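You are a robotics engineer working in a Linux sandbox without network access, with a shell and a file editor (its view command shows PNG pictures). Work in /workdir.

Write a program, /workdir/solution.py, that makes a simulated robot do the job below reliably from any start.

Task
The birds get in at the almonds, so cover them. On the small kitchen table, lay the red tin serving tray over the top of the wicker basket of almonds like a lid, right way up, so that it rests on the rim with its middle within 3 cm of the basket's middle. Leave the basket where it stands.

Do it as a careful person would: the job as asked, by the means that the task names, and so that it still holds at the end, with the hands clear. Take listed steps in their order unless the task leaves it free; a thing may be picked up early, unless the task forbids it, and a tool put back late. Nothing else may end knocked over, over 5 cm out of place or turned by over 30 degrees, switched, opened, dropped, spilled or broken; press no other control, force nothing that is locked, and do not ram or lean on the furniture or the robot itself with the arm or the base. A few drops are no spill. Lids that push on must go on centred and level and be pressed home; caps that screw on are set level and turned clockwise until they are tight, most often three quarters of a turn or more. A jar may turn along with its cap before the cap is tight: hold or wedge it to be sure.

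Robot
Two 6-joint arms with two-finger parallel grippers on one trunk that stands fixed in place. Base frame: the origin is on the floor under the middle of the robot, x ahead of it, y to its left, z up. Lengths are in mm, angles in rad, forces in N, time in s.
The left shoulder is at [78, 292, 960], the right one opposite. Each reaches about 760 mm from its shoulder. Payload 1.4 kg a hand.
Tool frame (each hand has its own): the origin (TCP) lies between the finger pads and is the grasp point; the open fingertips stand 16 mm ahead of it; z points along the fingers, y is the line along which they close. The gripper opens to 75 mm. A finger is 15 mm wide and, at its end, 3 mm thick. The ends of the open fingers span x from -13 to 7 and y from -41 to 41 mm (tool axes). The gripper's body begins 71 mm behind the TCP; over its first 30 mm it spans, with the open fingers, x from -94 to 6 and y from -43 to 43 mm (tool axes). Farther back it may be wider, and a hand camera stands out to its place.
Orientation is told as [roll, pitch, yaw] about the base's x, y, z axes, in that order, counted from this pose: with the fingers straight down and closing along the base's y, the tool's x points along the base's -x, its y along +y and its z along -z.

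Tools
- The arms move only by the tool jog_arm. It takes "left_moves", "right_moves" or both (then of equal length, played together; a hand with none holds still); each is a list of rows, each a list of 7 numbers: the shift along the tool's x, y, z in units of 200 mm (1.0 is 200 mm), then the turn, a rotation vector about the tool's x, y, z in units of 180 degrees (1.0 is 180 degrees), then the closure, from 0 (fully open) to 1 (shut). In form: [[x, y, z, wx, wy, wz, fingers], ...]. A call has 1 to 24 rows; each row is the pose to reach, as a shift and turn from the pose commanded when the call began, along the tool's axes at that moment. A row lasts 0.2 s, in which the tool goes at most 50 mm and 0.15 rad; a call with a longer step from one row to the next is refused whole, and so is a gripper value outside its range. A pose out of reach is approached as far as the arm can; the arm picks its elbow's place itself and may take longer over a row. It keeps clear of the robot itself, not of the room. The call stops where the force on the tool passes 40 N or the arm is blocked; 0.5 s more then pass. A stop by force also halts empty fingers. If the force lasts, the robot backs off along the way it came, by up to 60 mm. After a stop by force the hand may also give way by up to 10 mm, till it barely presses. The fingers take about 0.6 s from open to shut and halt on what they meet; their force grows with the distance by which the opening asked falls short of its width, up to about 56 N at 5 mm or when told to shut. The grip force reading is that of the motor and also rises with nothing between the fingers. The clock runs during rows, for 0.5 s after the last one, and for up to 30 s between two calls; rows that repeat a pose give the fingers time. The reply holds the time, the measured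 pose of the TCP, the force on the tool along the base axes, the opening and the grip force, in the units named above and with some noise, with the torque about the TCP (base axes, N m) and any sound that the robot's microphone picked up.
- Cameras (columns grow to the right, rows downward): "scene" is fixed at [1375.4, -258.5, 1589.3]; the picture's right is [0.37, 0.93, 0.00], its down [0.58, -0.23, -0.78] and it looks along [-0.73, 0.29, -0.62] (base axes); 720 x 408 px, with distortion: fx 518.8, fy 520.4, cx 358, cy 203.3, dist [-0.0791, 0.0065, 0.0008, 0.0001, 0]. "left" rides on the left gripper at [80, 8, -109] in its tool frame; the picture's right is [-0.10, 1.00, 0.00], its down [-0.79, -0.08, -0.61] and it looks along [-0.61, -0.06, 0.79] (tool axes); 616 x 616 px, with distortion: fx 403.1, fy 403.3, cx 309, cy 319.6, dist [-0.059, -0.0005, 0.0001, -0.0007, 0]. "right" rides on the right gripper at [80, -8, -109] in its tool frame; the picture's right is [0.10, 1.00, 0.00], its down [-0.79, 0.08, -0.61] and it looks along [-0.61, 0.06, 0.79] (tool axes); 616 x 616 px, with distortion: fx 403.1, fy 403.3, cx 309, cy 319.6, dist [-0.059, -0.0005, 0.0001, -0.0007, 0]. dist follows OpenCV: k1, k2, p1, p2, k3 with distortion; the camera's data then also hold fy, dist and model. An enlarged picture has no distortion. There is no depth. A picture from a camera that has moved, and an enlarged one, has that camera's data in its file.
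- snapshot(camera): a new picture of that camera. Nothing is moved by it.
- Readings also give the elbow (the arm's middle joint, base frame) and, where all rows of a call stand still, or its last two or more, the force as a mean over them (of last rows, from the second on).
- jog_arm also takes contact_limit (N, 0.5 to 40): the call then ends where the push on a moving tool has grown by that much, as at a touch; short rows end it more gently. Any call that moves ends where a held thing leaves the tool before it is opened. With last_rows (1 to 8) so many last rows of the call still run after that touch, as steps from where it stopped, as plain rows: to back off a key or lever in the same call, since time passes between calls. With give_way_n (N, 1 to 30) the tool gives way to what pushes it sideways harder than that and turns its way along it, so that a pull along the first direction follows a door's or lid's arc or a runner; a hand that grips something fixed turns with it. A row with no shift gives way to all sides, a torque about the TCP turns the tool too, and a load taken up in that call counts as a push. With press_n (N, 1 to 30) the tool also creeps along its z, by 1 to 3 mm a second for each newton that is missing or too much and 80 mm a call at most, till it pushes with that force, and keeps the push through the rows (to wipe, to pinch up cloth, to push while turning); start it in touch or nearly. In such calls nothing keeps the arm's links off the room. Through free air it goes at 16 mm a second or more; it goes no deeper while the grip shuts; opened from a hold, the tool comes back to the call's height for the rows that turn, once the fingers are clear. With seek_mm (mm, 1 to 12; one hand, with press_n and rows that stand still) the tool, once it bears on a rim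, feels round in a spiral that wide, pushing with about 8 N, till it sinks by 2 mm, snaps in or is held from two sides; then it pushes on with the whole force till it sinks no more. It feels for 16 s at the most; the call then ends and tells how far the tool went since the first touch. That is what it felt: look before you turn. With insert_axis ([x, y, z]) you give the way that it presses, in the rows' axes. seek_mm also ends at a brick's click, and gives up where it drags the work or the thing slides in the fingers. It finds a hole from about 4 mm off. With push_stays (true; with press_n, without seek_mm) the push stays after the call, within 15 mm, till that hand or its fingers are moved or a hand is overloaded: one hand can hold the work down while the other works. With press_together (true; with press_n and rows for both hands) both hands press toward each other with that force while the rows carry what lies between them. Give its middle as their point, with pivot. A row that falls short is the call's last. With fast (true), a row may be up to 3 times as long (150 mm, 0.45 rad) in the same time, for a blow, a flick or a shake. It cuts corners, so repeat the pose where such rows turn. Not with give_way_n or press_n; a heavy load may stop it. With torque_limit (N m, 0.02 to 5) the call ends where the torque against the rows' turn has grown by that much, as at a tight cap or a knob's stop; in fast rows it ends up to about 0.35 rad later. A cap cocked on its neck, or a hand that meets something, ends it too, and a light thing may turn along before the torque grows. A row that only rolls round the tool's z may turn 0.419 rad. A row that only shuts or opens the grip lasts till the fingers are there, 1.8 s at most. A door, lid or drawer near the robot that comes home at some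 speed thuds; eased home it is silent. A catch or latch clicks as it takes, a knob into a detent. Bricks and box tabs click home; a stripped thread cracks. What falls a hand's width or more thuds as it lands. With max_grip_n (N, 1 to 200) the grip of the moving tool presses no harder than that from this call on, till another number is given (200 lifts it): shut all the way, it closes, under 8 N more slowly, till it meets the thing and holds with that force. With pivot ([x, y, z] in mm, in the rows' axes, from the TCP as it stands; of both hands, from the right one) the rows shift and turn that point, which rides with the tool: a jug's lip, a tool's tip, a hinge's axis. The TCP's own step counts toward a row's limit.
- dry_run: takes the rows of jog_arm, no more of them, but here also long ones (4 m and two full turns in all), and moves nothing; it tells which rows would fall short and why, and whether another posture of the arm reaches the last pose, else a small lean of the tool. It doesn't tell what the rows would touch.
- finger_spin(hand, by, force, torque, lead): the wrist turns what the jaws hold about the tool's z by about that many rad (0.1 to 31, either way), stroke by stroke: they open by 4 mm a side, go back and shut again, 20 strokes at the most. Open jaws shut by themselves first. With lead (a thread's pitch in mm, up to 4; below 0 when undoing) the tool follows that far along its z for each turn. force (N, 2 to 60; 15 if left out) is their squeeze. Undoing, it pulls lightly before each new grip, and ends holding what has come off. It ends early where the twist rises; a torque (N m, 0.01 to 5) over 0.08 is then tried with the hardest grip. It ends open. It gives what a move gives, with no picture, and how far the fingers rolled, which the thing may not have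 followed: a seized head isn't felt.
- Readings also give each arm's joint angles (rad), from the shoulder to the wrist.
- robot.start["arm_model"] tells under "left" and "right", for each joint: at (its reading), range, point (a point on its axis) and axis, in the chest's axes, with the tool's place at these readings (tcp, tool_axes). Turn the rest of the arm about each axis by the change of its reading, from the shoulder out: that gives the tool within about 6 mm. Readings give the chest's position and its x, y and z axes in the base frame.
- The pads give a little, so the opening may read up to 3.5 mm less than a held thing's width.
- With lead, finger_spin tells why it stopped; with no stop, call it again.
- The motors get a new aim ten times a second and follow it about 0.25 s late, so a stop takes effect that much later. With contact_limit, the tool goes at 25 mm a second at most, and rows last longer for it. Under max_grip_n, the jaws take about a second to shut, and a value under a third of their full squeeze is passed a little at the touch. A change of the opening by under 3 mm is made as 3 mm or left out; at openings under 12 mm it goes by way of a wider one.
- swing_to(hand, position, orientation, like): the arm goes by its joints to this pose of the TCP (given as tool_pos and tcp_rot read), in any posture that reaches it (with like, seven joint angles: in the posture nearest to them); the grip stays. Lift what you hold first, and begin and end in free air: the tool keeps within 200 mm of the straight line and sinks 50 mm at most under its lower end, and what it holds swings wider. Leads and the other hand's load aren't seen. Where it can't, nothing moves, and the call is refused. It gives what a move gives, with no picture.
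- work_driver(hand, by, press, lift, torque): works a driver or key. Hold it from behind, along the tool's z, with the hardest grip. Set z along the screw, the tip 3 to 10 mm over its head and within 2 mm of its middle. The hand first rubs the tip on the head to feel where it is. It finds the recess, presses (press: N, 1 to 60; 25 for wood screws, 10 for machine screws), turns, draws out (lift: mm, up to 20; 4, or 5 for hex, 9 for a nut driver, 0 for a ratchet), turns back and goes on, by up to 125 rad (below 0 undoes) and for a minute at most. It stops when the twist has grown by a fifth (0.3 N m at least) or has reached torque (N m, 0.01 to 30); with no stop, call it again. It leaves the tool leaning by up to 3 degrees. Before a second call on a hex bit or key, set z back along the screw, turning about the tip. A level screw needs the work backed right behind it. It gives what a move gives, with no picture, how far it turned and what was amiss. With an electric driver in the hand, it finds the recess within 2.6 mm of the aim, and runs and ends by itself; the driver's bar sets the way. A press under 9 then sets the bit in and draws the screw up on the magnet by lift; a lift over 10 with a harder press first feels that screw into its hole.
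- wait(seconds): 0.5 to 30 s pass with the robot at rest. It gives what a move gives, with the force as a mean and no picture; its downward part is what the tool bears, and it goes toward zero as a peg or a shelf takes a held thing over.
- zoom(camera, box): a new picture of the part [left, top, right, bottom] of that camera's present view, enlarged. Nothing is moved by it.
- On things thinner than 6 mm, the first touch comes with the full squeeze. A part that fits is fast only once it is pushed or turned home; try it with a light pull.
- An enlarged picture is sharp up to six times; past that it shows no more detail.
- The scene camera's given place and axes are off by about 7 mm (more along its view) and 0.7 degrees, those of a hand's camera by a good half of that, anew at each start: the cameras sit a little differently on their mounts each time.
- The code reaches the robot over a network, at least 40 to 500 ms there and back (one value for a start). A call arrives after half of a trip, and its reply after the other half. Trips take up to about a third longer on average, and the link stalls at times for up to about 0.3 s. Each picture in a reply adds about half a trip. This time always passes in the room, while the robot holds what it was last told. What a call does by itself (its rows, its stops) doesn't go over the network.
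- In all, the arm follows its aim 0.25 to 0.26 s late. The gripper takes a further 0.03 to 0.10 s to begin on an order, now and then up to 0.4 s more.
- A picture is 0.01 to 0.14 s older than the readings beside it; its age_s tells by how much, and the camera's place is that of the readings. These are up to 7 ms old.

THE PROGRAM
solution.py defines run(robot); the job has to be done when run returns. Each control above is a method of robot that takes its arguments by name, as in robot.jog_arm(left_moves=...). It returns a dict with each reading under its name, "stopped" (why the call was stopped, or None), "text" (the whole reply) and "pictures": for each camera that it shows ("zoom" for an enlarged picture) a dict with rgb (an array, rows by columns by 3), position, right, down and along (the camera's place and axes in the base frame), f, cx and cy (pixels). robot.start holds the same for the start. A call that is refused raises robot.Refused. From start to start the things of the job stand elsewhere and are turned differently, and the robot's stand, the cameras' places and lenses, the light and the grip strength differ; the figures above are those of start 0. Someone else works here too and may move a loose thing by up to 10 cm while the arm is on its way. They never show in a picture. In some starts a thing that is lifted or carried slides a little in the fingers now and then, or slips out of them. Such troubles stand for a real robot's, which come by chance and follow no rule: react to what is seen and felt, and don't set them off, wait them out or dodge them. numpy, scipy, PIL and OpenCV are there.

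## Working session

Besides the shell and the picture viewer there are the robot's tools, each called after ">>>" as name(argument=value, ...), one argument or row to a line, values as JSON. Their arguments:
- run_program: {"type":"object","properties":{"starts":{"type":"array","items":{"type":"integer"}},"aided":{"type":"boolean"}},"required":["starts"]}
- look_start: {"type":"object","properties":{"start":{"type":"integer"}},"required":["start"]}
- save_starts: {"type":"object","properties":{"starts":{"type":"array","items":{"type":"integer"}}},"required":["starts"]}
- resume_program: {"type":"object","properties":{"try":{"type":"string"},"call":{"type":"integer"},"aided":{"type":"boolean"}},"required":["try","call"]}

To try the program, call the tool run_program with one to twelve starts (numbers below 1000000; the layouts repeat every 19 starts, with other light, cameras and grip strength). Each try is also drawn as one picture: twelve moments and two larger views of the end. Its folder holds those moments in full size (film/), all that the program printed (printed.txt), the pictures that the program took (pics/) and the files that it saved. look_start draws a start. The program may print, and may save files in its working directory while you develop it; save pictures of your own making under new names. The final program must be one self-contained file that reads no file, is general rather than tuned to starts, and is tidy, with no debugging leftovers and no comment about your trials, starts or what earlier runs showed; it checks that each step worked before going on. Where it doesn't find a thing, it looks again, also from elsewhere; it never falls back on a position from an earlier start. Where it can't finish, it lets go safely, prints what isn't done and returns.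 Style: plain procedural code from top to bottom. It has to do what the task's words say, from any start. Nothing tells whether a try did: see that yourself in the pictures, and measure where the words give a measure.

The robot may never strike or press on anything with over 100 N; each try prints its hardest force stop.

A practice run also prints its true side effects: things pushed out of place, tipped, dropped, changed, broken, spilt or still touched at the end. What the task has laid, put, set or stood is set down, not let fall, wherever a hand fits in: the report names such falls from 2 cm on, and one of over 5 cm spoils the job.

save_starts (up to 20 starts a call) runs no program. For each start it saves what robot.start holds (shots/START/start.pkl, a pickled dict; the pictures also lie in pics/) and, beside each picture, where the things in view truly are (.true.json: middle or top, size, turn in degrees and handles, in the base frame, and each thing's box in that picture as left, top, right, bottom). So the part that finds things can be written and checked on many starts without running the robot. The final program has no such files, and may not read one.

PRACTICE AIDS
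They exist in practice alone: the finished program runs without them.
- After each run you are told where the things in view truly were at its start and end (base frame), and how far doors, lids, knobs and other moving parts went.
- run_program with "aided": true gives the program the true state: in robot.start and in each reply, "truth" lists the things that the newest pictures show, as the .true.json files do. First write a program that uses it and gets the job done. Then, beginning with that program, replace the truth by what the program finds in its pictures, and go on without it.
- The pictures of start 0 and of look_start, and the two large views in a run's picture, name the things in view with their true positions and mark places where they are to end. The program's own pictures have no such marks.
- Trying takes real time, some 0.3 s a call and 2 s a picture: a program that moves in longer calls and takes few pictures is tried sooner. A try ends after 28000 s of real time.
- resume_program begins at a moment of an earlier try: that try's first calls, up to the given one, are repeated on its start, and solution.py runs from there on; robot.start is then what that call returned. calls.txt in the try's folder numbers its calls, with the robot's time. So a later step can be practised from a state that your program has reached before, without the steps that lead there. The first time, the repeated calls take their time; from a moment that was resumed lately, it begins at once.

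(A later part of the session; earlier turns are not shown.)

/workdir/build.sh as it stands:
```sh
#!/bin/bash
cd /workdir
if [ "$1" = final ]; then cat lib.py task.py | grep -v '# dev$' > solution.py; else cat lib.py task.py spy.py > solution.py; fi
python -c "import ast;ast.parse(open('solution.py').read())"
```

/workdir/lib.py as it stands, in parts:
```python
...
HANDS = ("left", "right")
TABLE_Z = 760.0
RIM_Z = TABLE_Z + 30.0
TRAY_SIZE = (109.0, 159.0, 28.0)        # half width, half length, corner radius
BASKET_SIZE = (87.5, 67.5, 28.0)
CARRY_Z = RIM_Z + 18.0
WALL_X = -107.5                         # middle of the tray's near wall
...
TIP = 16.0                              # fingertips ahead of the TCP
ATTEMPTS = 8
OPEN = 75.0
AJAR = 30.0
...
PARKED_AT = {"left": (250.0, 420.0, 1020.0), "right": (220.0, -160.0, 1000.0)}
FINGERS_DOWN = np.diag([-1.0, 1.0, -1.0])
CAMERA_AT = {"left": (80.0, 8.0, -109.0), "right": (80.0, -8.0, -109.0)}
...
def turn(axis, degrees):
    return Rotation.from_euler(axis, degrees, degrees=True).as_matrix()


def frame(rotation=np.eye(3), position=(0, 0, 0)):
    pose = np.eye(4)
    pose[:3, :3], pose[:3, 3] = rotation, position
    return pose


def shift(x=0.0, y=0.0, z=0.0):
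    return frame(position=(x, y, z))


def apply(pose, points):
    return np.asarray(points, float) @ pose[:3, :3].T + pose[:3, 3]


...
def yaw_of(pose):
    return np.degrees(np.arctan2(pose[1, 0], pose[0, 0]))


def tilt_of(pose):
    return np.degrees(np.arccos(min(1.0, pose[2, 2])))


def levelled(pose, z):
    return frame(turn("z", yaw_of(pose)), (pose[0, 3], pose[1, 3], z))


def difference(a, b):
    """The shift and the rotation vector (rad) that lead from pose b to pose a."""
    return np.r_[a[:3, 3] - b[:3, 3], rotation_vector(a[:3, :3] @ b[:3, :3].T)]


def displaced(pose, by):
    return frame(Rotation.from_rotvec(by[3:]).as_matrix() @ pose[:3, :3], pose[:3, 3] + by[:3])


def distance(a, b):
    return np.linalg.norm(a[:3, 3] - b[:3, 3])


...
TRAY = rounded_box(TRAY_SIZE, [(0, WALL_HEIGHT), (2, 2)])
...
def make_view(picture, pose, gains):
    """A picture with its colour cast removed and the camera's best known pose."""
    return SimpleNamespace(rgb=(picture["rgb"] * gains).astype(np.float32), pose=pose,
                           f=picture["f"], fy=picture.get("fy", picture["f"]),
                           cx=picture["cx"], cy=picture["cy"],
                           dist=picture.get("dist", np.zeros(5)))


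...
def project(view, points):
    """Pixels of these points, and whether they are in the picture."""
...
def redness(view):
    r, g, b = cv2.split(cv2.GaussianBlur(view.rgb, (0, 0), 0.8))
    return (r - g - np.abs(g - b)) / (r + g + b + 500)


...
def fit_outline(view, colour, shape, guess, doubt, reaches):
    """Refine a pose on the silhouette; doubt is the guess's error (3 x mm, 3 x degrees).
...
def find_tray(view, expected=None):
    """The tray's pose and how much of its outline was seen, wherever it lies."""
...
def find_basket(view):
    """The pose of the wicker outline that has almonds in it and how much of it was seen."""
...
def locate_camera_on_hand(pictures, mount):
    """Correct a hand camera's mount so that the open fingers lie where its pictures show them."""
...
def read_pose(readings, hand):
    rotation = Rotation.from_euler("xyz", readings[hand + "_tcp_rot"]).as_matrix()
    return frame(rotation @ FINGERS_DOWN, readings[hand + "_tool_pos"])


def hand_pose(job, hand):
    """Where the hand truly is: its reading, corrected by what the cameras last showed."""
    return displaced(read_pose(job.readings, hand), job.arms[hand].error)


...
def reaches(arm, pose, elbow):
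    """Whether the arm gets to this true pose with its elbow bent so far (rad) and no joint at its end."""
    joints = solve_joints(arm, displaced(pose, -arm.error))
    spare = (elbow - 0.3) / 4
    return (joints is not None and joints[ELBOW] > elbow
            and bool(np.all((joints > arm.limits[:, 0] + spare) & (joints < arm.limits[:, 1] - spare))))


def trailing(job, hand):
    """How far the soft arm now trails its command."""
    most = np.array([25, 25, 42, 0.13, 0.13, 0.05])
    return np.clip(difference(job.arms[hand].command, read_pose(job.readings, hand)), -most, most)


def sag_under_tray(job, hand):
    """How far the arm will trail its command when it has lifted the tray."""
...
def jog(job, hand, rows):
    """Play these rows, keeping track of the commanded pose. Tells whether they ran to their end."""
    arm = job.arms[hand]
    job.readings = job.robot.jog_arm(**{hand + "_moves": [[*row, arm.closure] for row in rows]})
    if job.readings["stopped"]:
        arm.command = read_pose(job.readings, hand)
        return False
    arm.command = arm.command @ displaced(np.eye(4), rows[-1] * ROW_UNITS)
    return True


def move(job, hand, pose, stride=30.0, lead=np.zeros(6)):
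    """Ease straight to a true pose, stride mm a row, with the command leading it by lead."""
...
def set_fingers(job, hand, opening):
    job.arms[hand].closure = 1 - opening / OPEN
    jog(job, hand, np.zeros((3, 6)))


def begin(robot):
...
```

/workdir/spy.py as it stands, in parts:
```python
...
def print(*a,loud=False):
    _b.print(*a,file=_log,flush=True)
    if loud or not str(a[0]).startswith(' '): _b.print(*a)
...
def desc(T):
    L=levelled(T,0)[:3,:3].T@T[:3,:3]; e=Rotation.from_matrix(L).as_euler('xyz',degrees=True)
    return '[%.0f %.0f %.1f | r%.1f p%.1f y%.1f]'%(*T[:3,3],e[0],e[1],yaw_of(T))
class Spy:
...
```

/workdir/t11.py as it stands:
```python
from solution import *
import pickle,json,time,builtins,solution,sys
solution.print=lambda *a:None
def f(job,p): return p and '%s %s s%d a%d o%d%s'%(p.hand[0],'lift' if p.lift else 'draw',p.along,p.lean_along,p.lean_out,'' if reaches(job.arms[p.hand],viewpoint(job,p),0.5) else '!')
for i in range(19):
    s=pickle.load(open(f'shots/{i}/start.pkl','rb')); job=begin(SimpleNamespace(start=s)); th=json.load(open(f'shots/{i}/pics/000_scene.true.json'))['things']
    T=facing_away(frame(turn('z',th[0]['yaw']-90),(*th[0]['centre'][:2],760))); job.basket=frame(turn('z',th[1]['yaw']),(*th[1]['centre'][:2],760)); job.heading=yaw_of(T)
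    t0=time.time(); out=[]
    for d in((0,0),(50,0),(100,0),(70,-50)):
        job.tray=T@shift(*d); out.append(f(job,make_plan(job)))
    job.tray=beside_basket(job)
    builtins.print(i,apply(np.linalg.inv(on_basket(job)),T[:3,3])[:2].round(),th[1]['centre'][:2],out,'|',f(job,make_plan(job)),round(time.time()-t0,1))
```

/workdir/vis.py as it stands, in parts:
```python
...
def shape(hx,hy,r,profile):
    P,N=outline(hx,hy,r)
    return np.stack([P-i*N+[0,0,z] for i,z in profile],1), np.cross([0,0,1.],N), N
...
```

```bash
cd /workdir; cat > task.py <<'EOF'
# ---------------------------------------------------------------- looking

def scene_view(job):
    if job.scene_box is None:
        picture = job.robot.snapshot(camera="scene")["pictures"]["scene"]
    else:
        picture = job.robot.zoom(camera="scene", box=job.scene_box)["pictures"]["zoom"]
    return make_view(picture, job.scene_pose, job.scene_gains)


def hand_view(job, hand):
    arm = job.arms[hand]
    picture = job.robot.snapshot(camera=hand)["pictures"][hand]
    if arm.closure == 0 and len(arm.finger_pictures) < 3:
        arm.finger_pictures.append(picture)
        arm.mount = locate_camera_on_hand(arm.finger_pictures, arm.mount)
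    return make_view(picture, hand_pose(job, hand) @ arm.mount, arm.gains)


def note_basket(job, view):
    """Take the basket's pose from this view if it shows it better, or shows it elsewhere."""
    basket, seen = find_basket(view)
    if seen > 0.5 and (seen > job.basket_seen or distance(basket, job.basket) > 20):
        job.basket, job.basket_seen = basket, seen
    if basket is not None: print('  basket', desc(basket), round(seen, 2), job.basket is basket)  # dev


def note_tray(job, view, expected):
    """Take the tray's pose from this view. Tells whether it was found."""
    seen = 0.0
    if expected is not None:
        tray, seen = fit_outline(view, redness(view), TRAY, expected, (10, 10, 10, 4, 4, 3), (30, 20, 12, 8, 5, 3, 2))
    if seen < 0.6:
        tray, seen = find_tray(view, expected)
    print('  tray', desc(tray), round(seen, 2))  # dev
    if seen > 0.4:
        job.tray = tray
    return seen > 0.4


def zoom_in(job, view):
    """Make later scene views show just the tray, the basket and the table round them."""
    corners = list(product((-200, 200), (-220, 220), (0, 70)))
    points = np.vstack([apply(levelled(thing, TABLE_Z), corners) for thing in (job.tray, job.basket)])
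    pixels = np.clip(project(view, points)[0], 0, view.rgb.shape[1::-1])
    job.scene_box = [int(edge) for edge in (*pixels.min(0), *pixels.max(0))]


def level_scene_camera(job):
    """Correct the scene camera's pose by the tray, which lies flat on the table at first."""
    view = scene_view(job)
    tray = fit_outline(view, redness(view), TRAY, levelled(job.tray, TABLE_Z), (15, 15, 6, 1, 1, 3),
                       (20, 12, 8, 5, 3, 2))[0]
    job.tray, job.heading = levelled(tray, TABLE_Z), yaw_of(tray)
    job.scene_pose = view.pose = job.tray @ np.linalg.inv(tray) @ job.scene_pose
    print('  calibrated', desc(tray), job.scene_box)  # dev
    job.basket_seen = 0.0
    note_basket(job, view)


def look(job):
    """Find both things with the scene camera. Tells whether their places are known."""
    view = scene_view(job)
    note_basket(job, view)
    if not note_tray(job, view, job.tray) or job.basket is None:
        job.scene_box = None
        return False
    if job.scene_box is None:
        zoom_in(job, view)
    if job.heading is None:
        level_scene_camera(job)
    for height in (TABLE_Z, RIM_Z):
        if abs(job.tray[2, 3] - height) < 8 and tilt_of(job.tray) < 3.5:
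            job.tray = levelled(job.tray, height)
    return True


def sight_tray(job, hand, close):
    """Learn where the hand truly is from where its camera sees the tray. Tells whether it saw it."""
    view = hand_view(job, hand)
    if close:
        doubt, spans = (5, 5, 2, 0.7, 0.7, 1.5), (15, 12, 8, 5, 3, 2)
    else:
        doubt, spans = (30, 30, 25, 6, 6, 6), (45, 35, 25, 15, 8, 5, 3, 2)
    apparent, seen = fit_outline(view, redness(view), TRAY, job.tray, doubt, spans)
    print('  sight', desc(apparent), round(seen, 2))  # dev
    if seen < (0.15 if close else 0.3):
        return False
    believed = hand_pose(job, hand)
    correction = difference(job.tray @ np.linalg.inv(apparent) @ believed, believed)
    if close:
        correction[:3] -= (correction[:3] @ job.tray[:3, 1]) * job.tray[:3, 1]
    job.arms[hand].error = difference(displaced(believed, correction), read_pose(job.readings, hand))
    print('  err', job.arms[hand].error * [1, 1, 1, 57.3, 57.3, 57.3])  # dev
    return True


def survey(job):
    """Look; failing that, look again with the hands out of the way, and then with their cameras."""
    if look(job):
        return True
    for hand in HANDS:
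        park(job, hand)
    for hand in HANDS:
        if look(job):
            return True
        move(job, hand, frame(turn("y", -15) @ FINGERS_DOWN, LOOKOUT_AT[hand]))
        if job.tray is None or not sight_tray(job, hand, close=False):
            note_tray(job, hand_view(job, hand), None)
        note_basket(job, hand_view(job, hand))
        park(job, hand)
    return look(job)


# ---------------------------------------------------------------- planning

def grip_on_wall(along, lean_along, lean_out=0.0):
    """The hand's pose, in the tray's frame, with the near wall between its fingers."""
    rotation = turn("y", -lean_out) @ turn("x", -lean_along) @ turn("z", -90) @ FINGERS_DOWN
    height = max(5.0, 2 + AJAR / 2 * np.sin(np.radians(lean_out))) + 5.5 * abs(np.sin(np.radians(lean_along)))
    return frame(rotation, (WALL_X, along, height)) @ shift(z=-TIP)


def tipped(pose, degrees):
    """This pose of the tray with its far side raised."""
    return pose @ shift(x=WALL_X) @ frame(turn("y", -degrees)) @ shift(x=-WALL_X)


def on_basket(job):
    return frame(turn("z", job.heading), (*job.basket[:2, 3], RIM_Z))


def off_basket(job):
    """How far the tray's middle is from the basket's, across the tray and along it."""
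    return apply(np.linalg.inv(on_basket(job)), job.tray[:3, 3])[:2]


def beside_basket(job):
    """The place on the table, next to the basket and nearer to the robot, that a far tray is drawn to."""
    side = np.sign(off_basket(job)[1])
    return levelled(on_basket(job) @ shift(-55, side * (TRAY_SIZE[1] + BASKET_SIZE[1] + 25)), TABLE_Z)


def choose_grip(job, tray, lift):
    """The most central and upright grip to lift the tray onto the basket, or to draw it in, or None."""
    if lift:
        stations = [(levelled(tray, CARRY_Z), 0.7), (levelled(on_basket(job), CARRY_Z), 0.55)]
        options = product(HANDS, range(0, 101, 10), (0, 14, 27), (0,))
    else:
        stations = [(beside_basket(job), 0.55)]
        options = product(HANDS, range(0, 121, 20), (0, 27), (0, 8, 16, 24))
    ranked = sorted(options, key=lambda o: 20 * (o[0] != job.hand) + o[1] + 0.2 * o[2] + 10 * o[3])
    for hand, along, lean_along, lean_out in ranked:
        arm = job.arms[hand]
        side = np.sign(apply(np.linalg.inv(tray), arm.shoulder)[1])
        along, lean_along = side * along, side * lean_along
        if (reaches(arm, tray @ grip_on_wall(along, lean_along, lean_out), 0.6)
                and all(reaches(arm, pose @ grip_on_wall(along, lean_along), elbow) for pose, elbow in stations)):
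            return SimpleNamespace(hand=hand, lift=lift, along=along, lean_along=lean_along, lean_out=lean_out)
    return None


def make_plan(job):
    """Lift the tray from where it lies, unless drawing it in first gives a much more central grip."""
    plan = choose_grip(job, job.tray, lift=True)
    needed = np.inf if plan is None else abs(plan.along)
    if needed > 50 and job.tray[2, 3] == TABLE_Z and distance(job.tray, beside_basket(job)) > 30:
        later = choose_grip(job, beside_basket(job), lift=True)
        if later and abs(later.along) < needed - 25:
            plan = choose_grip(job, job.tray, lift=False) or plan
    print('  plan', plan and vars(plan))  # dev
    return plan


def viewpoint(job, plan):
    """A reachable pose above the grip from which the hand's camera looks across the tray."""
    side = np.sign(plan.lean_along)
    for extra in np.arange(0, 1.51, 0.1):
        grip = grip_on_wall(0, plan.lean_along * (0.4 + 0.6 * extra), plan.lean_out * (1 + extra) + 8 * extra)
        above = shift(WALL_X + 20 - 40 * extra, plan.along + 60 + 50 * side * extra, 120) @ frame(turn("z", 25))
        pose = levelled(job.tray, job.tray[2, 3]) @ above @ shift(x=-WALL_X) @ grip
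        if reaches(job.arms[plan.hand], pose, 0.55):
            break
    print('  view extra', round(extra, 1))  # dev
    return pose


# ---------------------------------------------------------------- handling

def holding(job, hand):
    return job.arms[hand].closure == 1 and 1.0 < job.readings[hand + "_opening"] < 9.0


def park(job, hand):
    parked = frame(FINGERS_DOWN, PARKED_AT[hand])
    if distance(hand_pose(job, hand), parked) > 30:
        job.arms[hand].closure = 0.0
        move(job, hand, parked)


def tray_has_moved(job):
    before = job.tray
    return not look(job) or distance(before, job.tray) > 8


def hover(job, plan):
    """Bring the hand above the tray and find out where it truly is."""
    job.arms[plan.hand].closure = 0.0
    return (move(job, plan.hand, viewpoint(job, plan)) and not tray_has_moved(job)
            and sight_tray(job, plan.hand, close=False))


def take_hold(job, plan):
    """Pinch the tray's near wall. Tells whether it is held as planned."""
    hand = plan.hand
    grip = job.tray @ grip_on_wall(plan.along, plan.lean_along, plan.lean_out)
    job.arms[hand].closure = 1 - AJAR / OPEN
    if not move(job, hand, grip @ shift(z=-45), 15) or tray_has_moved(job):
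        return False
    sight_tray(job, hand, close=True)
    for back in (24, 0, 0):
        if not move(job, hand, grip @ shift(z=-back), 6, trailing(job, hand)):
            return False
        short = -apply(np.linalg.inv(grip), hand_pose(job, hand)[:3, 3])[2]
        print('  tip', apply(np.linalg.inv(job.tray) @ hand_pose(job, hand), [0, 0, TIP]))  # dev
        if short < 3:
            break
    if short > 8:
        return False
    set_fingers(job, hand, 0)
    expected = tipped(job.tray, plan.lean_out)
    return holding(job, hand) and note_tray(job, scene_view(job), expected) and distance(job.tray, expected) < 25


def steer(job, hand, pose, lead):
    """Move the held tray to this pose and see where it got to. Tells whether all went well."""
    held = np.linalg.inv(hand_pose(job, hand)) @ job.tray
    print('  steer', desc(pose))  # dev
    moved = move(job, hand, pose @ np.linalg.inv(held), 8, lead)
    job.tray = hand_pose(job, hand) @ held
    view = scene_view(job)
    seen = note_tray(job, view, job.tray)
    note_basket(job, view)
    print('  in hand', desc(np.linalg.inv(job.tray) @ hand_pose(job, hand) @ shift(z=TIP) @ frame(FINGERS_DOWN @ turn('z', 90))), 'low %.0f' % apply(job.tray, TRAY[0][:, 1])[:, 2].min())  # dev
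    return moved and seen and holding(job, hand)


def draw_in(job, hand):
    """Slide the held tray along the table, first toward the robot and then up to the basket."""
    goal = beside_basket(job)
    y = apply(np.linalg.inv(goal), job.tray[:3, 3])[1]
    for pose in (goal @ shift(y=y), goal):
        if not steer(job, hand, pose, np.zeros(6)):
            break


def carry(job, hand):
    """Lift the tray over the rim's height and bring it above the basket's middle.

    The arm dips as it sets off, so the steps begin short, and each waits till the tray is high enough.
    """
    aim, lead, stride = off_basket(job), sag_under_tray(job, hand), 15.0
    for _ in range(20):
        if not steer(job, hand, on_basket(job) @ shift(*aim, CARRY_Z - RIM_Z), lead):
            return False
        here, lead = off_basket(job), trailing(job, hand)
        if np.linalg.norm(here) < 8:
            return True
        if apply(job.tray, TRAY[0][:, 1])[:, 2].min() > RIM_Z + 6:
            way = -here * ([1, 0] if here[0] > 20 else 1)
            aim = here + way * min(1.0, stride / np.linalg.norm(way))
            stride = min(2 * stride, 60.0)
    return False


def set_down(job, hand):
    """Lower the held tray, then let its weight pass from the arm to what is under it."""
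    off = np.abs(off_basket(job))
    over_basket = np.all(off < np.add(TRAY_SIZE, BASKET_SIZE)[:2]) and job.tray[2, 3] > RIM_Z - 15
    height = RIM_Z if over_basket else TABLE_Z
    goal = on_basket(job) if off.max() < 15 else levelled(job.tray, height)
    for _ in range(2):
        if not steer(job, hand, goal, trailing(job, hand)) or job.tray[2, 3] < height + 5:
            break
    if holding(job, hand):
        steer(job, hand, levelled(job.tray, height), np.zeros(6))


def let_go(job, hand):
    """Open the fingers and draw them out upward."""
    if job.arms[hand].closure == 1:
        set_fingers(job, hand, 45)
    if hand_pose(job, hand)[2, 3] < RIM_Z + 70:
        move(job, hand, hand_pose(job, hand) @ shift(z=-70), 10)


def covers_basket(job, within):
    return job.tray[2, 3] == RIM_Z and np.linalg.norm(off_basket(job)) < within


def run(robot):
    job = begin(robot)
    job.robot = Spy(robot, job)  # dev
    for _ in range(ATTEMPTS):
        if not survey(job) or covers_basket(job, 18):
            break
        plan = make_plan(job)
        if plan is None:
            break
        hand = job.hand = plan.hand
        park(job, "left" if hand == "right" else "right")
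        plan = make_plan(job) if hover(job, plan) else None
        if plan and plan.hand == hand and take_hold(job, plan):
            if plan.lift:
                carry(job, hand)
                if holding(job, hand):
                    set_down(job, hand)
            else:
                draw_in(job, hand)
        let_go(job, hand)
    for hand in HANDS:
        park(job, hand)
    if not survey(job):
        print("Not done: the tray or the basket could not be found, so the basket may be uncovered.")
    elif not covers_basket(job, 27):
        print("Not done: the tray does not lie level on the middle of the basket.")
    else:
        print(f"Done: the tray rests on the rim, {np.linalg.norm(off_basket(job)):.0f} mm off the basket's middle.")
EOF
python - <<'EOF'
s=open('/workdir/lib.py').read()
s=s.replace("ATTEMPTS = 8","ATTEMPTS = 16")
s=s.replace('''FINGERS_DOWN = np.diag''','''LOOKOUT_AT = {"left": (330.0, 170.0, 1040.0), "right": (330.0, -100.0, 1040.0)}
FINGERS_DOWN = np.diag''')
s=s.replace('''    job.readings = job.robot.jog_arm(**{hand + "_moves": [[*row, arm.closure] for row in rows]})
''','''    try:
        job.readings = job.robot.jog_arm(**{hand + "_moves": [[*row, arm.closure] for row in rows]})
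    except job.robot.Refused:
        print('  REFUSED')  # dev
        return False
''')
open('/workdir/lib.py','w').write(s)
EOF
./build.sh; python t11.py 2>&1 | cut -c1-200 | head -5
```

```text
0 [  10. -270.] [502.0, 205.0] ['l draw s80 a27 o0', 'l draw s100 a27 o0', 'l draw s120 a27 o0', 'l draw s120 a27 o16'] | l lift s50 a27 o0 3.1
1 [ -16. -264.] [450.0, -210.0] ['r lift s0 a0 o0', 'r lift s0 a0 o0', 'r lift s0 a0 o0', 'r lift s0 a0 o0'] | r lift s0 a0 o0 0.1
2 [ -42. -292.] [431.0, 205.0] ['l lift s40 a27 o0', 'l lift s50 a27 o0', 'l draw s40 a27 o0', 'l draw s100 a27 o0'] | r lift s0 a0 o0 1.1
3 [ -49. -308.] [431.0, 205.0] ['l lift s50 a27 o0', 'r draw s20 a27 o0', 'l draw s60 a27 o0', 'l draw s100 a27 o0'] | r lift s0 a0 o0 1.4
4 [ -68. -314.] [431.0, 205.0] ['r lift s20 a0 o0', 'r draw s0 a27 o0', 'l draw s60 a27 o0', 'r draw s0 a27 o8'] | r lift s0 a0 o0 1.3
```

>>> run_program(
  starts=[9,3,12,16],
  aided=true,
)

```text
start 9: the program ran to its end; ended at 72 s after 43 calls; force stops 0; side effects: none; picture: runs/014_start9/film.png
truly, at the start (base frame, mm): tin serving tray middle [669.0, 7.0, 771.0], turned 135.0 degrees; almond basket middle [431.0, 205.0, 775.0], turned 45.0 degrees; unshelled almond middle [371.0, 196.0, 775.0], turned 45.0 degrees; unshelled almond middle [408.0, 231.0, 775.0], turned 49.0 degrees; unshelled almond middle [399.0, 170.0, 775.0], turned 43.0 degrees; unshelled almond middle [431.0, 206.0, 775.0], turned 35.0 degrees; unshelled almond middle [440.0, 266.0, 775.0], turned 37.0 degrees; unshelled almond middle [423.0, 148.0, 775.0], turned 49.0 degrees; unshelled almond middle [463.0, 239.0, 775.0], turned 37.0 degrees; unshelled almond middle [457.0, 182.0, 775.0], turned 49.0 degrees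; unshelled almond middle [489.0, 213.0, 775.0], turned 54.0 degrees; yellow purse middle [612.0, 329.0, 868.0], turned 100.0 degrees
truly, at the end (base frame, mm): tin serving tray middle [433.0, 206.0, 801.0], turned 135.0 degrees; almond basket middle [431.0, 205.0, 775.0], turned 45.0 degrees; yellow purse middle [612.0, 329.0, 868.0], turned 100.0 degrees
Done: the tray rests on the rim, 5 mm off the basket's middle.

start 3: the program ran to its end; ended at 74 s after 44 calls; force stops 0; side effects: none; picture: runs/014_start3/film.png
truly, at the start (base frame, mm): tin serving tray middle [614.0, -47.0, 771.0], turned 135.0 degrees; almond basket middle [431.0, 205.0, 775.0], turned 45.0 degrees; unshelled almond middle [371.0, 196.0, 775.0], turned 45.0 degrees; unshelled almond middle [399.0, 170.0, 775.0], turned 43.0 degrees; unshelled almond middle [408.0, 231.0, 775.0], turned 49.0 degrees; unshelled almond middle [423.0, 148.0, 775.0], turned 49.0 degrees; unshelled almond middle [431.0, 206.0, 775.0], turned 35.0 degrees; unshelled almond middle [457.0, 182.0, 775.0], turned 49.0 degrees; unshelled almond middle [440.0, 266.0, 775.0], turned 37.0 degrees; unshelled almond middle [463.0, 239.0, 775.0], turned 37.0 degrees; unshelled almond middle [489.0, 213.0, 775.0], turned 54.0 degrees; yellow purse middle [612.0, 329.0, 868.0], turned 100.0 degrees
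truly, at the end (base frame, mm): tin serving tray middle [432.0, 202.0, 801.0], turned 135.0 degrees; almond basket middle [431.0, 205.0, 775.0], turned 45.0 degrees; unshelled almond middle [440.0, 266.0, 775.0], turned 37.0 degrees; unshelled almond middle [408.0, 231.0, 775.0], turned 49.0 degrees; unshelled almond middle [371.0, 196.0, 775.0], turned 45.0 degrees; unshelled almond middle [463.0, 239.0, 775.0], turned 37.0 degrees; unshelled almond middle [431.0, 206.0, 775.0], turned 35.0 degrees; unshelled almond middle [399.0, 170.0, 775.0], turned 43.0 degrees; unshelled almond middle [457.0, 182.0, 775.0], turned 49.0 degrees; unshelled almond middle [489.0, 213.0, 775.0], turned 54.0 degrees; unshelled almond middle [423.0, 148.0, 775.0], turned 49.0 degrees; yellow purse middle [612.0, 329.0, 868.0], turned 100.0 degrees
Done: the tray rests on the rim, 2 mm off the basket's middle.

start 12: the program ran to its end; ended at 64 s after 40 calls; force stops 0; side effects: none; picture: runs/014_start12/film.png
truly, at the start (base frame, mm): tin serving tray middle [682.0, 32.0, 771.0], turned 135.0 degrees; almond basket middle [502.0, 205.0, 775.0], turned 45.0 degrees; unshelled almond middle [442.0, 196.0, 775.0], turned 45.0 degrees; unshelled almond middle [479.0, 231.0, 775.0], turned 49.0 degrees; unshelled almond middle [470.0, 170.0, 775.0], turned 43.0 degrees; unshelled almond middle [501.0, 206.0, 775.0], turned 35.0 degrees; unshelled almond middle [511.0, 266.0, 775.0], turned 37.0 degrees; unshelled almond middle [493.0, 148.0, 775.0], turned 49.0 degrees; unshelled almond middle [534.0, 239.0, 775.0], turned 37.0 degrees; unshelled almond middle [528.0, 182.0, 775.0], turned 49.0 degrees; unshelled almond middle [560.0, 213.0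, 775.0], turned 54.0 degrees; yellow purse middle [682.0, 329.0, 868.0], turned 100.0 degrees
truly, at the end (base frame, mm): tin serving tray middle [503.0, 207.0, 801.0], turned 135.0 degrees; almond basket middle [502.0, 205.0, 775.0], turned 45.0 degrees
Done: the tray rests on the rim, 6 mm off the basket's middle.

start 16: the program ran to its end; ended at 64 s after 38 calls; force stops 0; side effects: none; picture: runs/014_start16/film.png
truly, at the start (base frame, mm): tin serving tray middle [712.0, 70.0, 771.0], turned 135.0 degrees; almond basket middle [537.0, 240.0, 775.0], turned 45.0 degrees; unshelled almond middle [477.0, 232.0, 775.0], turned 45.0 degrees; unshelled almond middle [505.0, 205.0, 775.0], turned 43.0 degrees; unshelled almond middle [514.0, 266.0, 775.0], turned 49.0 degrees; unshelled almond middle [529.0, 183.0, 775.0], turned 49.0 degrees; unshelled almond middle [537.0, 241.0, 775.0], turned 35.0 degrees; unshelled almond middle [546.0, 301.0, 775.0], turned 37.0 degrees; unshelled almond middle [563.0, 217.0, 775.0], turned 49.0 degrees; unshelled almond middle [570.0, 274.0, 775.0], turned 37.0 degrees; unshelled almond middle [595.0, 248.0, 775.0], turned 54.0 degrees
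truly, at the end (base frame, mm): tin serving tray middle [539.0, 237.0, 801.0], turned 135.0 degrees; almond basket middle [537.0, 240.0, 775.0], turned 45.0 degrees
Done: the tray rests on the rim, 3 mm off the basket's middle.
```

```bash
cd /workdir; cat > carry.py <<'EOF'
import re,sys
for f in sys.argv[1:]:
    L=open(f+'/log.txt').read().split('\n'); out=[]; q=None; tr=None; notes=[]
    for l in L:
        m=re.match(r'\s+#(\d+) t(\d+) (\w) (\d+) .* o ([\d.]+) ([\d.]+) q \[\s*(-?\d+)\s+(-?\d+)[^\]]*\](.*)',l)
        if m:
            q=int(m[7]); g=float(m[6])
            if m[9].strip(): out.append('<'+m[9].strip()[2:32]+'>')
        m=re.match(r"\s+plan \{'hand': '(\w).*'lift': (\w).*'along': (?:np.float64\()?(-?\d+).*'lean_along': (?:np.float64\()?(-?\d+).*'lean_out': (\d+)",l)
        if m:
            p='%s%s%s/%s/%s'%(m[1],'L' if m[2]=='T' else 'D',m[3],m[4],m[5])
            if not out or out[-1]!=p: out.append(p)
        if 'plan None' in l or 'OUT OF' in l or 'REFUSED' in l: out.append(l.strip())
        m=re.match(r'\s+in hand \[(\S+) (\S+) (\S+) \| r(\S+) .* low (\d+)',l)
        if m: out.append('%s(e%d,r%.0f)'%(m[5],q,float(m[4])))
    print(f[5:],' '.join(out), '|', [l for l in L if l.startswith(('Done','Not'))][-1][:8] if any(l.startswith(('Done','Not')) for l in L) else '?')
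EOF
python carry.py runs/014_*; grep -h -o "o 2.[0-9] [0-9.]*" runs/014_*/log.txt | sort | uniq -c | sort -k4 -n | sed -n '1p;$p'
```

```text
014_start12 lL80/27/0 lL60/27/0 815(e40,r-27) 793(e53,r-28) 798(e54,r-28) 815(e69,r-27) 815(e91,r-27) 808(e109,r-27) 811(e123,r-28) 809(e129,r-28) 798(e130,r-27) 791(e131,r-27) 786(e131,r-27) | Done: th
014_start16 lL80/27/0 799(e47,r-27) 805(e59,r-27) 811(e72,r-26) 814(e92,r-26) 810(e108,r-26) 809(e121,r-26) 812(e124,r-26) 800(e126,r-26) 789(e127,r-26) 787(e126,r-26) | Done: th
014_start3 rL0/14/0 rL20/0/0 813(e41,r0) 794(e48,r0) 804(e51,r0) 807(e55,r0) 809(e63,r1) 807(e64,r2) 810(e61,r-0) 814(e53,r0) 808(e45,r1) 792(e48,r0) 793(e47,r0) | Done: th
014_start9 lD60/27/0 lD80/27/0 lL0/27/0 800(e43,r-27) 808(e57,r-27) 809(e70,r-27) 813(e92,r-27) 812(e109,r-27) 812(e124,r-27) 796(e127,r-27) 790(e128,r-27) 785(e128,r-27) | Done: th
      1 o 2.9 51.4
      1 o 2.6 59.5
```

```bash
cd /workdir; grep -h -o "o 2.[0-9] [0-9.]*" runs/0*/log.txt 2>/dev/null | awk '{print int($3/5)*5}' | sort -n | uniq -c; for d in runs/0*; do g=$(grep -h -o "o 2.[0-9] [0-9.]*" $d/log.txt 2>/dev/null | head -1); echo -n "${d#runs/}:${g##* } "; done; echo; ./build.sh; cat >> solution.py <<'EOF'

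_old=Spy.__getattr__
def _weak(s,name):
    g=_old(s,name)
    if name=='jog_arm': return lambda **kw: g(max_grip_n=28,**kw)
    return g
Spy.__getattr__=_weak
EOF
```

```text
    101 50
    140 55
     29 60
002_start2: 003_start3: 006_start1: 007_start0: 007_start11: 008_start6: 008_start7: 009_start0:55.6 009_start16:59.0 009_start5:60.3 010_start1:53.0 010_start12:51.8 010_start4:54.5 010_start6:60.2 011_start16:59.0 011_start2:58.3 011_start6:60.4 011_start7:51.5 012_start10:54.2 012_start13:54.8 012_start14:58.8 012_start15:58.0 012_start17:56.7 012_start18:57.8 012_start8:56.1 012_start9:52.9 013_start9: 014_start12:51.7 014_start16:58.6 014_start3:53.6 014_start9:52.2 
```

>>> run_program(
  starts=[16,12],
  aided=true,
)

```text
start 16: the program ran to its end; ended at 133 s after 79 calls; force stops 3, the hardest at 45 N; side effects: none; picture: runs/015_start16/film.png
truly, at the start (base frame, mm): tin serving tray middle [712.0, 70.0, 771.0], turned 135.0 degrees; almond basket middle [537.0, 240.0, 775.0], turned 45.0 degrees; unshelled almond middle [477.0, 232.0, 775.0], turned 45.0 degrees; unshelled almond middle [505.0, 205.0, 775.0], turned 43.0 degrees; unshelled almond middle [514.0, 266.0, 775.0], turned 49.0 degrees; unshelled almond middle [529.0, 183.0, 775.0], turned 49.0 degrees; unshelled almond middle [537.0, 241.0, 775.0], turned 35.0 degrees; unshelled almond middle [546.0, 301.0, 775.0], turned 37.0 degrees; unshelled almond middle [563.0, 217.0, 775.0], turned 49.0 degrees; unshelled almond middle [570.0, 274.0, 775.0], turned 37.0 degrees; unshelled almond middle [595.0, 248.0, 775.0], turned 54.0 degrees
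truly, at the end (base frame, mm): tin serving tray middle [548.0, 282.0, 801.0], turned 135.0 degrees; almond basket middle [544.0, 288.0, 775.0], turned 51.0 degrees
Done: the tray rests on the rim, 3 mm off the basket's middle.

start 12: the program ran to its end; ended at 77 s after 45 calls; force stops 0; side effects: none; picture: runs/015_start12/film.png
truly, at the start (base frame, mm): tin serving tray middle [682.0, 32.0, 771.0], turned 135.0 degrees; almond basket middle [502.0, 205.0, 775.0], turned 45.0 degrees; unshelled almond middle [442.0, 196.0, 775.0], turned 45.0 degrees; unshelled almond middle [479.0, 231.0, 775.0], turned 49.0 degrees; unshelled almond middle [470.0, 170.0, 775.0], turned 43.0 degrees; unshelled almond middle [501.0, 206.0, 775.0], turned 35.0 degrees; unshelled almond middle [511.0, 266.0, 775.0], turned 37.0 degrees; unshelled almond middle [493.0, 148.0, 775.0], turned 49.0 degrees; unshelled almond middle [534.0, 239.0, 775.0], turned 37.0 degrees; unshelled almond middle [528.0, 182.0, 775.0], turned 49.0 degrees; unshelled almond middle [560.0, 213.0, 775.0], turned 54.0 degrees; yellow purse middle [682.0, 329.0, 868.0], turned 100.0 degrees
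truly, at the end (base frame, mm): tin serving tray middle [504.0, 206.0, 801.0], turned 135.0 degrees; almond basket middle [502.0, 205.0, 775.0], turned 45.0 degrees
Done: the tray rests on the rim, 5 mm off the basket's middle.
```

```bash
cd /workdir; python carry.py runs/015_*; grep -E "TRUE|#|steer|in hand|plan" runs/015_start16/log.txt | grep -v yel | sed 's/  */ /g; s/\.0\b//g; s/np\.float64//g' | cut -c1-190 | head -75
```

```text
015_start12 lL80/27/0 lL60/27/0 lL70/27/0 799(e48,r-27) 804(e58,r-28) 808(e73,r-28) 812(e94,r-28) 812(e109,r-27) 811(e122,r-27) 808(e132,r-28) 797(e133,r-27) 790(e133,r-27) 786(e133,r-27) | Done: th
015_start16 lL80/27/0 788(e48,r-30) 798(e56,r-31) 794(e67,r-35) 763(e75,r-46) 763(e91,r-55) 763(e101,r-64) 764(e108,r-77) 853(e114,r-78) 856(e116,r-77) 849(e125,r-76) <stops so far: 1, the hardest a> 819(e126,r-79) <stops so far: 1, the hardest a> 819(e125,r-79) <stops so far: 2, the hardest a> 812(e125,r-79) <stops so far: 2, the hardest a> 813(e125,r-79) <stops so far: 3, the hardest a> <stops so far: 3, the hardest a> lL40/27/0 <stops so far: 3, the hardest a> lL40/27/0 <stops so far: 3, the hardest a> <stops so far: 3, the hardest a> <stops so far: 3, the hardest a> <stops so far: 3, the hardest a> <stops so far: 3, the hardest a> 785(e54,r-28) <stops so far: 3, the hardest a> 804(e57,r-28) <stops so far: 3, the hardest a> 808(e64,r-28) <stops so far: 3, the hardest a> 812(e77,r-28) <stops so far: 3, the hardest a> 809(e95,r-28) <stops so far: 3, the hardest a> 813(e109,r-28) <stops so far: 3, the hardest a> 811(e117,r-28) <stops so far: 3, the hardest a> 801(e118,r-28) <stops so far: 3, the hardest a> 791(e118,r-28) <stops so far: 3, the hardest a> 788(e118,r-28) <stops so far: 3, the hardest a> <stops so far: 3, the hardest a> <stops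 so far: 3, the hardest a> | Done: th
 TRUE tin [712, 70, 771] 135 0 [760, 782]
 TRUE alm [537, 240, 775] 45 0 [760, 790]
 plan {'hand': 'left', 'lift': True, 'along': (80), 'lean_along': (27), 'lean_out': 0}
 #3 t5 r 8 [ 222 -157 1000] [ 0.3 0.1 -0.2] F [1 3 1] o 75.1 0.1 q [104 79 34] 
 #4 t8 l 13 [525 106 907] [ 2.2 -16. -21. ] F [-6 2 -1] o 75.1 0.2 q [44 67 2] 
 plan {'hand': 'left', 'lift': True, 'along': (80), 'lean_along': (27), 'lean_out': 0}
 #7 t14 l 15 [564 66 829] [ 1.9 -27.5 -49.1] F [-6 3 1] o 30 0 q [ 58 39 -22] 
 #10 t18 l 8 [571 56 806] [ 2.5 -28.5 -50.3] F [-2 1 1] o 30 0 q [ 57 36 -22] 
 #11 t20 l 8 [576 50 784] [ 2.2 -28.1 -49.9] F [-6 3 2] o 30 0 q [ 53 35 -22] 
 #12 t23 l 3 [577 49 784] [ 2.5 -28.6 -49.8] F [-4 3 2] o 3 30.4 q [ 54 35 -22] 
 steer [711 63 808 | r0 p0 y44.2]
 #14 t27 l 15 [577 49 828] [ 2.5 -28. -49.8] F [ 5 -2 -4] o 3 30.8 q [ 48 43 -22] 
 TRUE tin [710, 69, 807] 135 3 [787, 827]
 TRUE tin [710, 69, 807] 135 3 [786, 827]
 in hand [-107 79 9.2 | r-29.6 p-1.9 y0.2] low 788
 steer [711 63 808 | r0 p0 y44.2]
 #16 t30 l 6 [576 51 830] [ 4.1 -30.3 -50.5] F [-1 -1 -4] o 3 30.7 q [ 56 37 -22] 
 TRUE tin [710, 69, 813] 135 2 [795, 830]
 TRUE tin [710, 70, 812] 135 2 [794, 830]
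 in hand [-105 79 10 | r-31 p-1.7 y0.3] low 798
 steer [698 74 808 | r0 p0 y44.2]
 #18 t33 l 6 [564 58 835] [ 4.8 -32.3 -51.3] F [ 6 -4 -4] o 3 30.7 q [ 67 30 -22] 
 TRUE tin [697, 74, 815] 134 4 [791, 840]
 TRUE tin [697, 74, 815] 134 5 [788, 841]
 in hand [-104 79 11 | r-35.3 p-1.6 y0.8] low 794
 steer [698 74 808 | r0 p0 y44.2]
 #20 t36 l 7 [566 64 833] [ 4. -36.5 -50.5] F [ 8 -4 -2] o 3 30 q [ 75 22 -22] 
 TRUE tin [697, 83, 802] 135 11 [760, 844]
 in hand [-104 78 11 | r-46.1 p-1.8 y1.1] low 763
 steer [698 74 808 | r0 p0 y44.2]
 #22 t40 l 11 [565 65 828] [ 4.9 -47. -51.2] F [ 5 -2 -4] o 3 30.7 q [ 91 0 -20] 
 TRUE tin [696, 82, 799] 135 10 [760, 838]
 in hand [-104 77 12.9 | r-55.1 p-2.2 y1.5] low 763
 steer [698 74 808 | r0 p0 y44.2]
 #24 t43 l 10 [564 64 828] [ 6.3 -56.1 -52.4] F [ 4 -2 -5] o 3 30.4 q [101 -16 -18] 
 TRUE tin [696, 82, 799] 135 10 [760, 839]
 in hand [-104 76 14.4 | r-64.3 p-2.5 y2.1] low 763
 steer [698 74 808 | r0 p0 y44.2]
 #26 t47 l 10 [568 64 838] [ 9.3 -65.8 -55.1] F [ 2 0 -2] o 3 30.7 q [108 -33 -15] 
 TRUE tin [700, 81, 807] 135 12 [760, 853]
 in hand [-104 76 16.3 | r-76.8 p-2.3 y2.8] low 764
 steer [698 74 808 | r0 p0 y44.2]
 #28 t51 l 12 [583 59 877] [ 56.6 -80.8 -101.3] F [-2 1 10] o 3 29.9 q [114 -62 -10] 
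 TRUE tin [720, 74, 881] 134 6 [851, 911]
 TRUE alm [566, 233, 775] 50 0 [760, 790]
 in hand [-105 74 15.5 | r-77.9 p-4.3 y3.4] low 853
 steer [697 89 808 | r0 p0 y44.2]
 #30 t54 l 11 [575 61 882] [ 79.7 -80.2 -124.9] F [-3 -2 17] o 3 30.3 q [116 -69 -10] 
 TRUE tin [711, 72, 897] 133 10 [853, 942]
 in hand [-104 75 13.7 | r-77.3 p-4.3 y3.4] low 856
 steer [668 109 808 | r0 p0 y44.2]
 #32 t58 l 11 [557 104 869] [ 70.1 -73.4 -113.1] F [ 4 -2 12] o 3 30.6 q [125 -70 -18] 
 TRUE tin [693, 119, 891] 135 12 [846, 937]
 TRUE alm [545, 286, 775] 52 0 [760, 790]
 in hand [-106 77 12.4 | r-76.5 p-4 y2.9] low 849
 steer [675 96 808 | r0 p0 y44.2]
 #34 t61 l 6 [545 103 841] [ 47.3 -75.4 -90. ] F [-1 1 2] o 3 29 q [126 -68 -15] ['stops so far: 1, the hardest at 40 N', 'stopped in row 5 (left hand): the force on the tool passed its limi
 TRUE tin [682, 125, 840] 137 6 [815, 866]
 TRUE tin [682, 125, 839] 137 6 [815, 863]
 in hand [-107 75 18.6 | r-78.7 p-3.8 y2.8] low 819
 steer [682 121 790 | r0 p0 y46.3]
 #36 t64 l 7 [552 112 842] [ 29.8 -80. -71.1] F [-15 8 29] o 3 29.5 q [125 -69 -9] ['stops so far: 1, the hardest at 40 N']
 TRUE tin [688, 141, 834] 139 1 [822, 847]
 in hand [-109 74 15.6 | r-78.6 p-4 y2.8] low 819
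 steer [682 121 790 | r0 p0 y46.3]
 #38 t66 l 8 [554 116 843] [ 20.9 -80.3 -61.3] F [1 1 2] o 3 30.3 q [125 -68 -8] ['stops so far: 2, the hardest at 45 N', 'stopped in row 4 (left hand): the force on the tool passed its limi
 TRUE tin [689, 145, 829] 140 2 [814, 844]
 in hand [-108 75 17.8 | r-78.8 p-4.2 y3] low 812
 steer [688 139 790 | r0 p0 y49.1]
 #40 t68 l 7 [554 116 841] [ 21.7 -80.4 -61.8] F [-15 9 34] o 3 29.2 q [125 -68 -8] ['stops so far: 2, the hardest at 45 N']
 TRUE tin [689, 146, 830] 140 2 [815, 845]
 in hand [-107 74 15.5 | r-78.7 p-4.2 y3.1] low 813
 #42 t70 l 3 [557 118 847] [ 29.5 -81.6 -69. ] F [1 0 0] o 41.4 0.2 q [125 -70 -7] ['stops so far: 3, the hardest at 45 N', 'stopped in row 1 (left hand): the force on the tool passed its li
 TRUE tin [689, 147, 787] 140 6 [760, 815]
 #43 t73 l 10 [500 158 849] [ 20.8 -80.6 -60.7] F [ 2 -1 -3] o 45.5 0.2 q [141 -77 -8] ['stops so far: 3, the hardest at 45 N']
```

View /workdir/runs/015_start16/film.png

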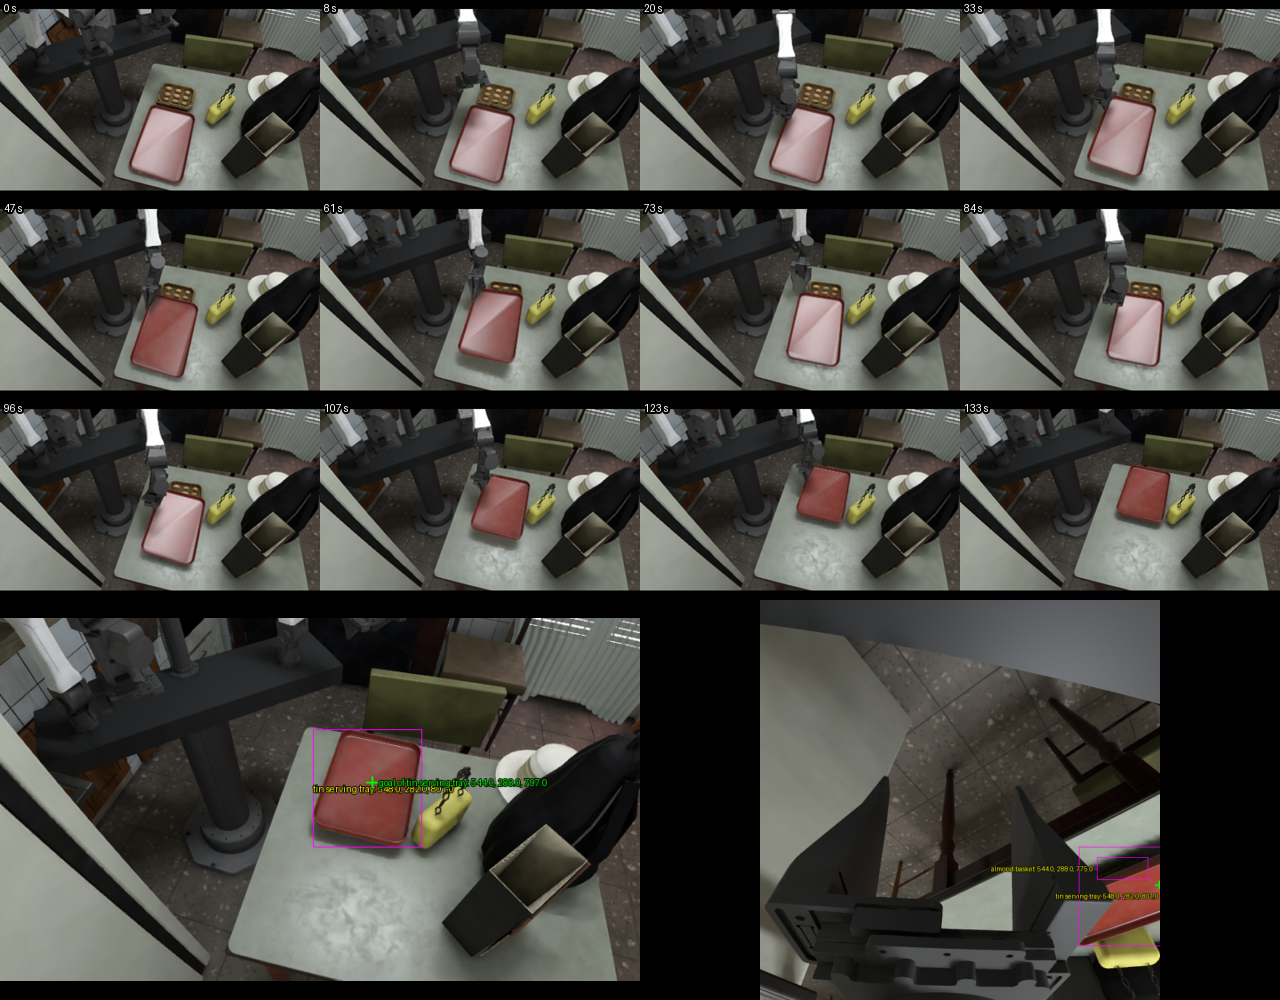

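```bash
cd /workdir; for d in runs/00[0-8]*; do echo "$d: $(cat $d/printed.txt $d/log.txt 2>/dev/null | grep -E -o "(grasp_force: |o |open )[0-9.]+[ ,]+(g |grip )?[0-9.]+" | sort | uniq -c | sort -rn | head -6 | awk '{$1="";printf "%s;",$0}' | cut -c1-160)"; done; grep -h -i "grip\|grasp" runs/003_start3/printed.txt | head -5 | cut -c1-200; head -c 600 runs/003_start3/printed.txt
```

```text
runs/002_start2:  open 0.0 35.1; open 45.0 0.1; open 75.0 0.1; open 75.0 0.0; open 45.0 0.0; open 0.0 35.2;
runs/003_start3:  open 44.9 0.2; open 2.7 52.9; open 2.7 52.8; open 74.9 0.1; open 74.9 0.0; open 44.9 0.1;
runs/006_start1:  open 75.0 0.0; open 75.0 0.1;
runs/007_start0:  o 31.8 0.0; o 31.8 0.1; o 75.0 0.0; o 30.0 0.1; o 2.5 34.3; o 2.5 34.2;
runs/007_start11:  o 32.4 0.1; o 32.4 0.0; o 75.0 0.1; o 32.4 0.2; o 2.9 33.6; o 2.9 33.1;
runs/008_start6: 
runs/008_start7: 
above t 2.7 right [538.1, -121.3, 860.8] [ 14.9   -0.29 -44.29] F [-11.9, -2.7, -1.6] T [-0.02, -0.1, 0.0] open 74.9 0.1  [0.24 0.9  0.   1.03 0.98 1.44 1.03] []
above t 3.9 right [540.8, -121.7, 861.5] [ 15.3   -0.29 -44.86] F [0.3, 0.5, 0.4] T [-0.07, 0.0, 0.01] open 74.9 0.0  [0.24 0.9  0.   1.03 0.98 1.44 1.04] []
 right [('tin se', [622.0, 20.0, 771.0], 136.0, 0, [760.0, 782.0])]
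g [547.05 -54.95 771.  ]
near t 5.8 right [547.0, -55.9, 821.8] [ 15.41   0.69 -45.72] F [-12.4, -5.4, -0.4] T [0.06, -0.04, 0.08] open 44.9 0.0  [0.35 1.07 0.   0.86 0.96 1.45 1.17] []
near t 6.8 right [549.0, -
```

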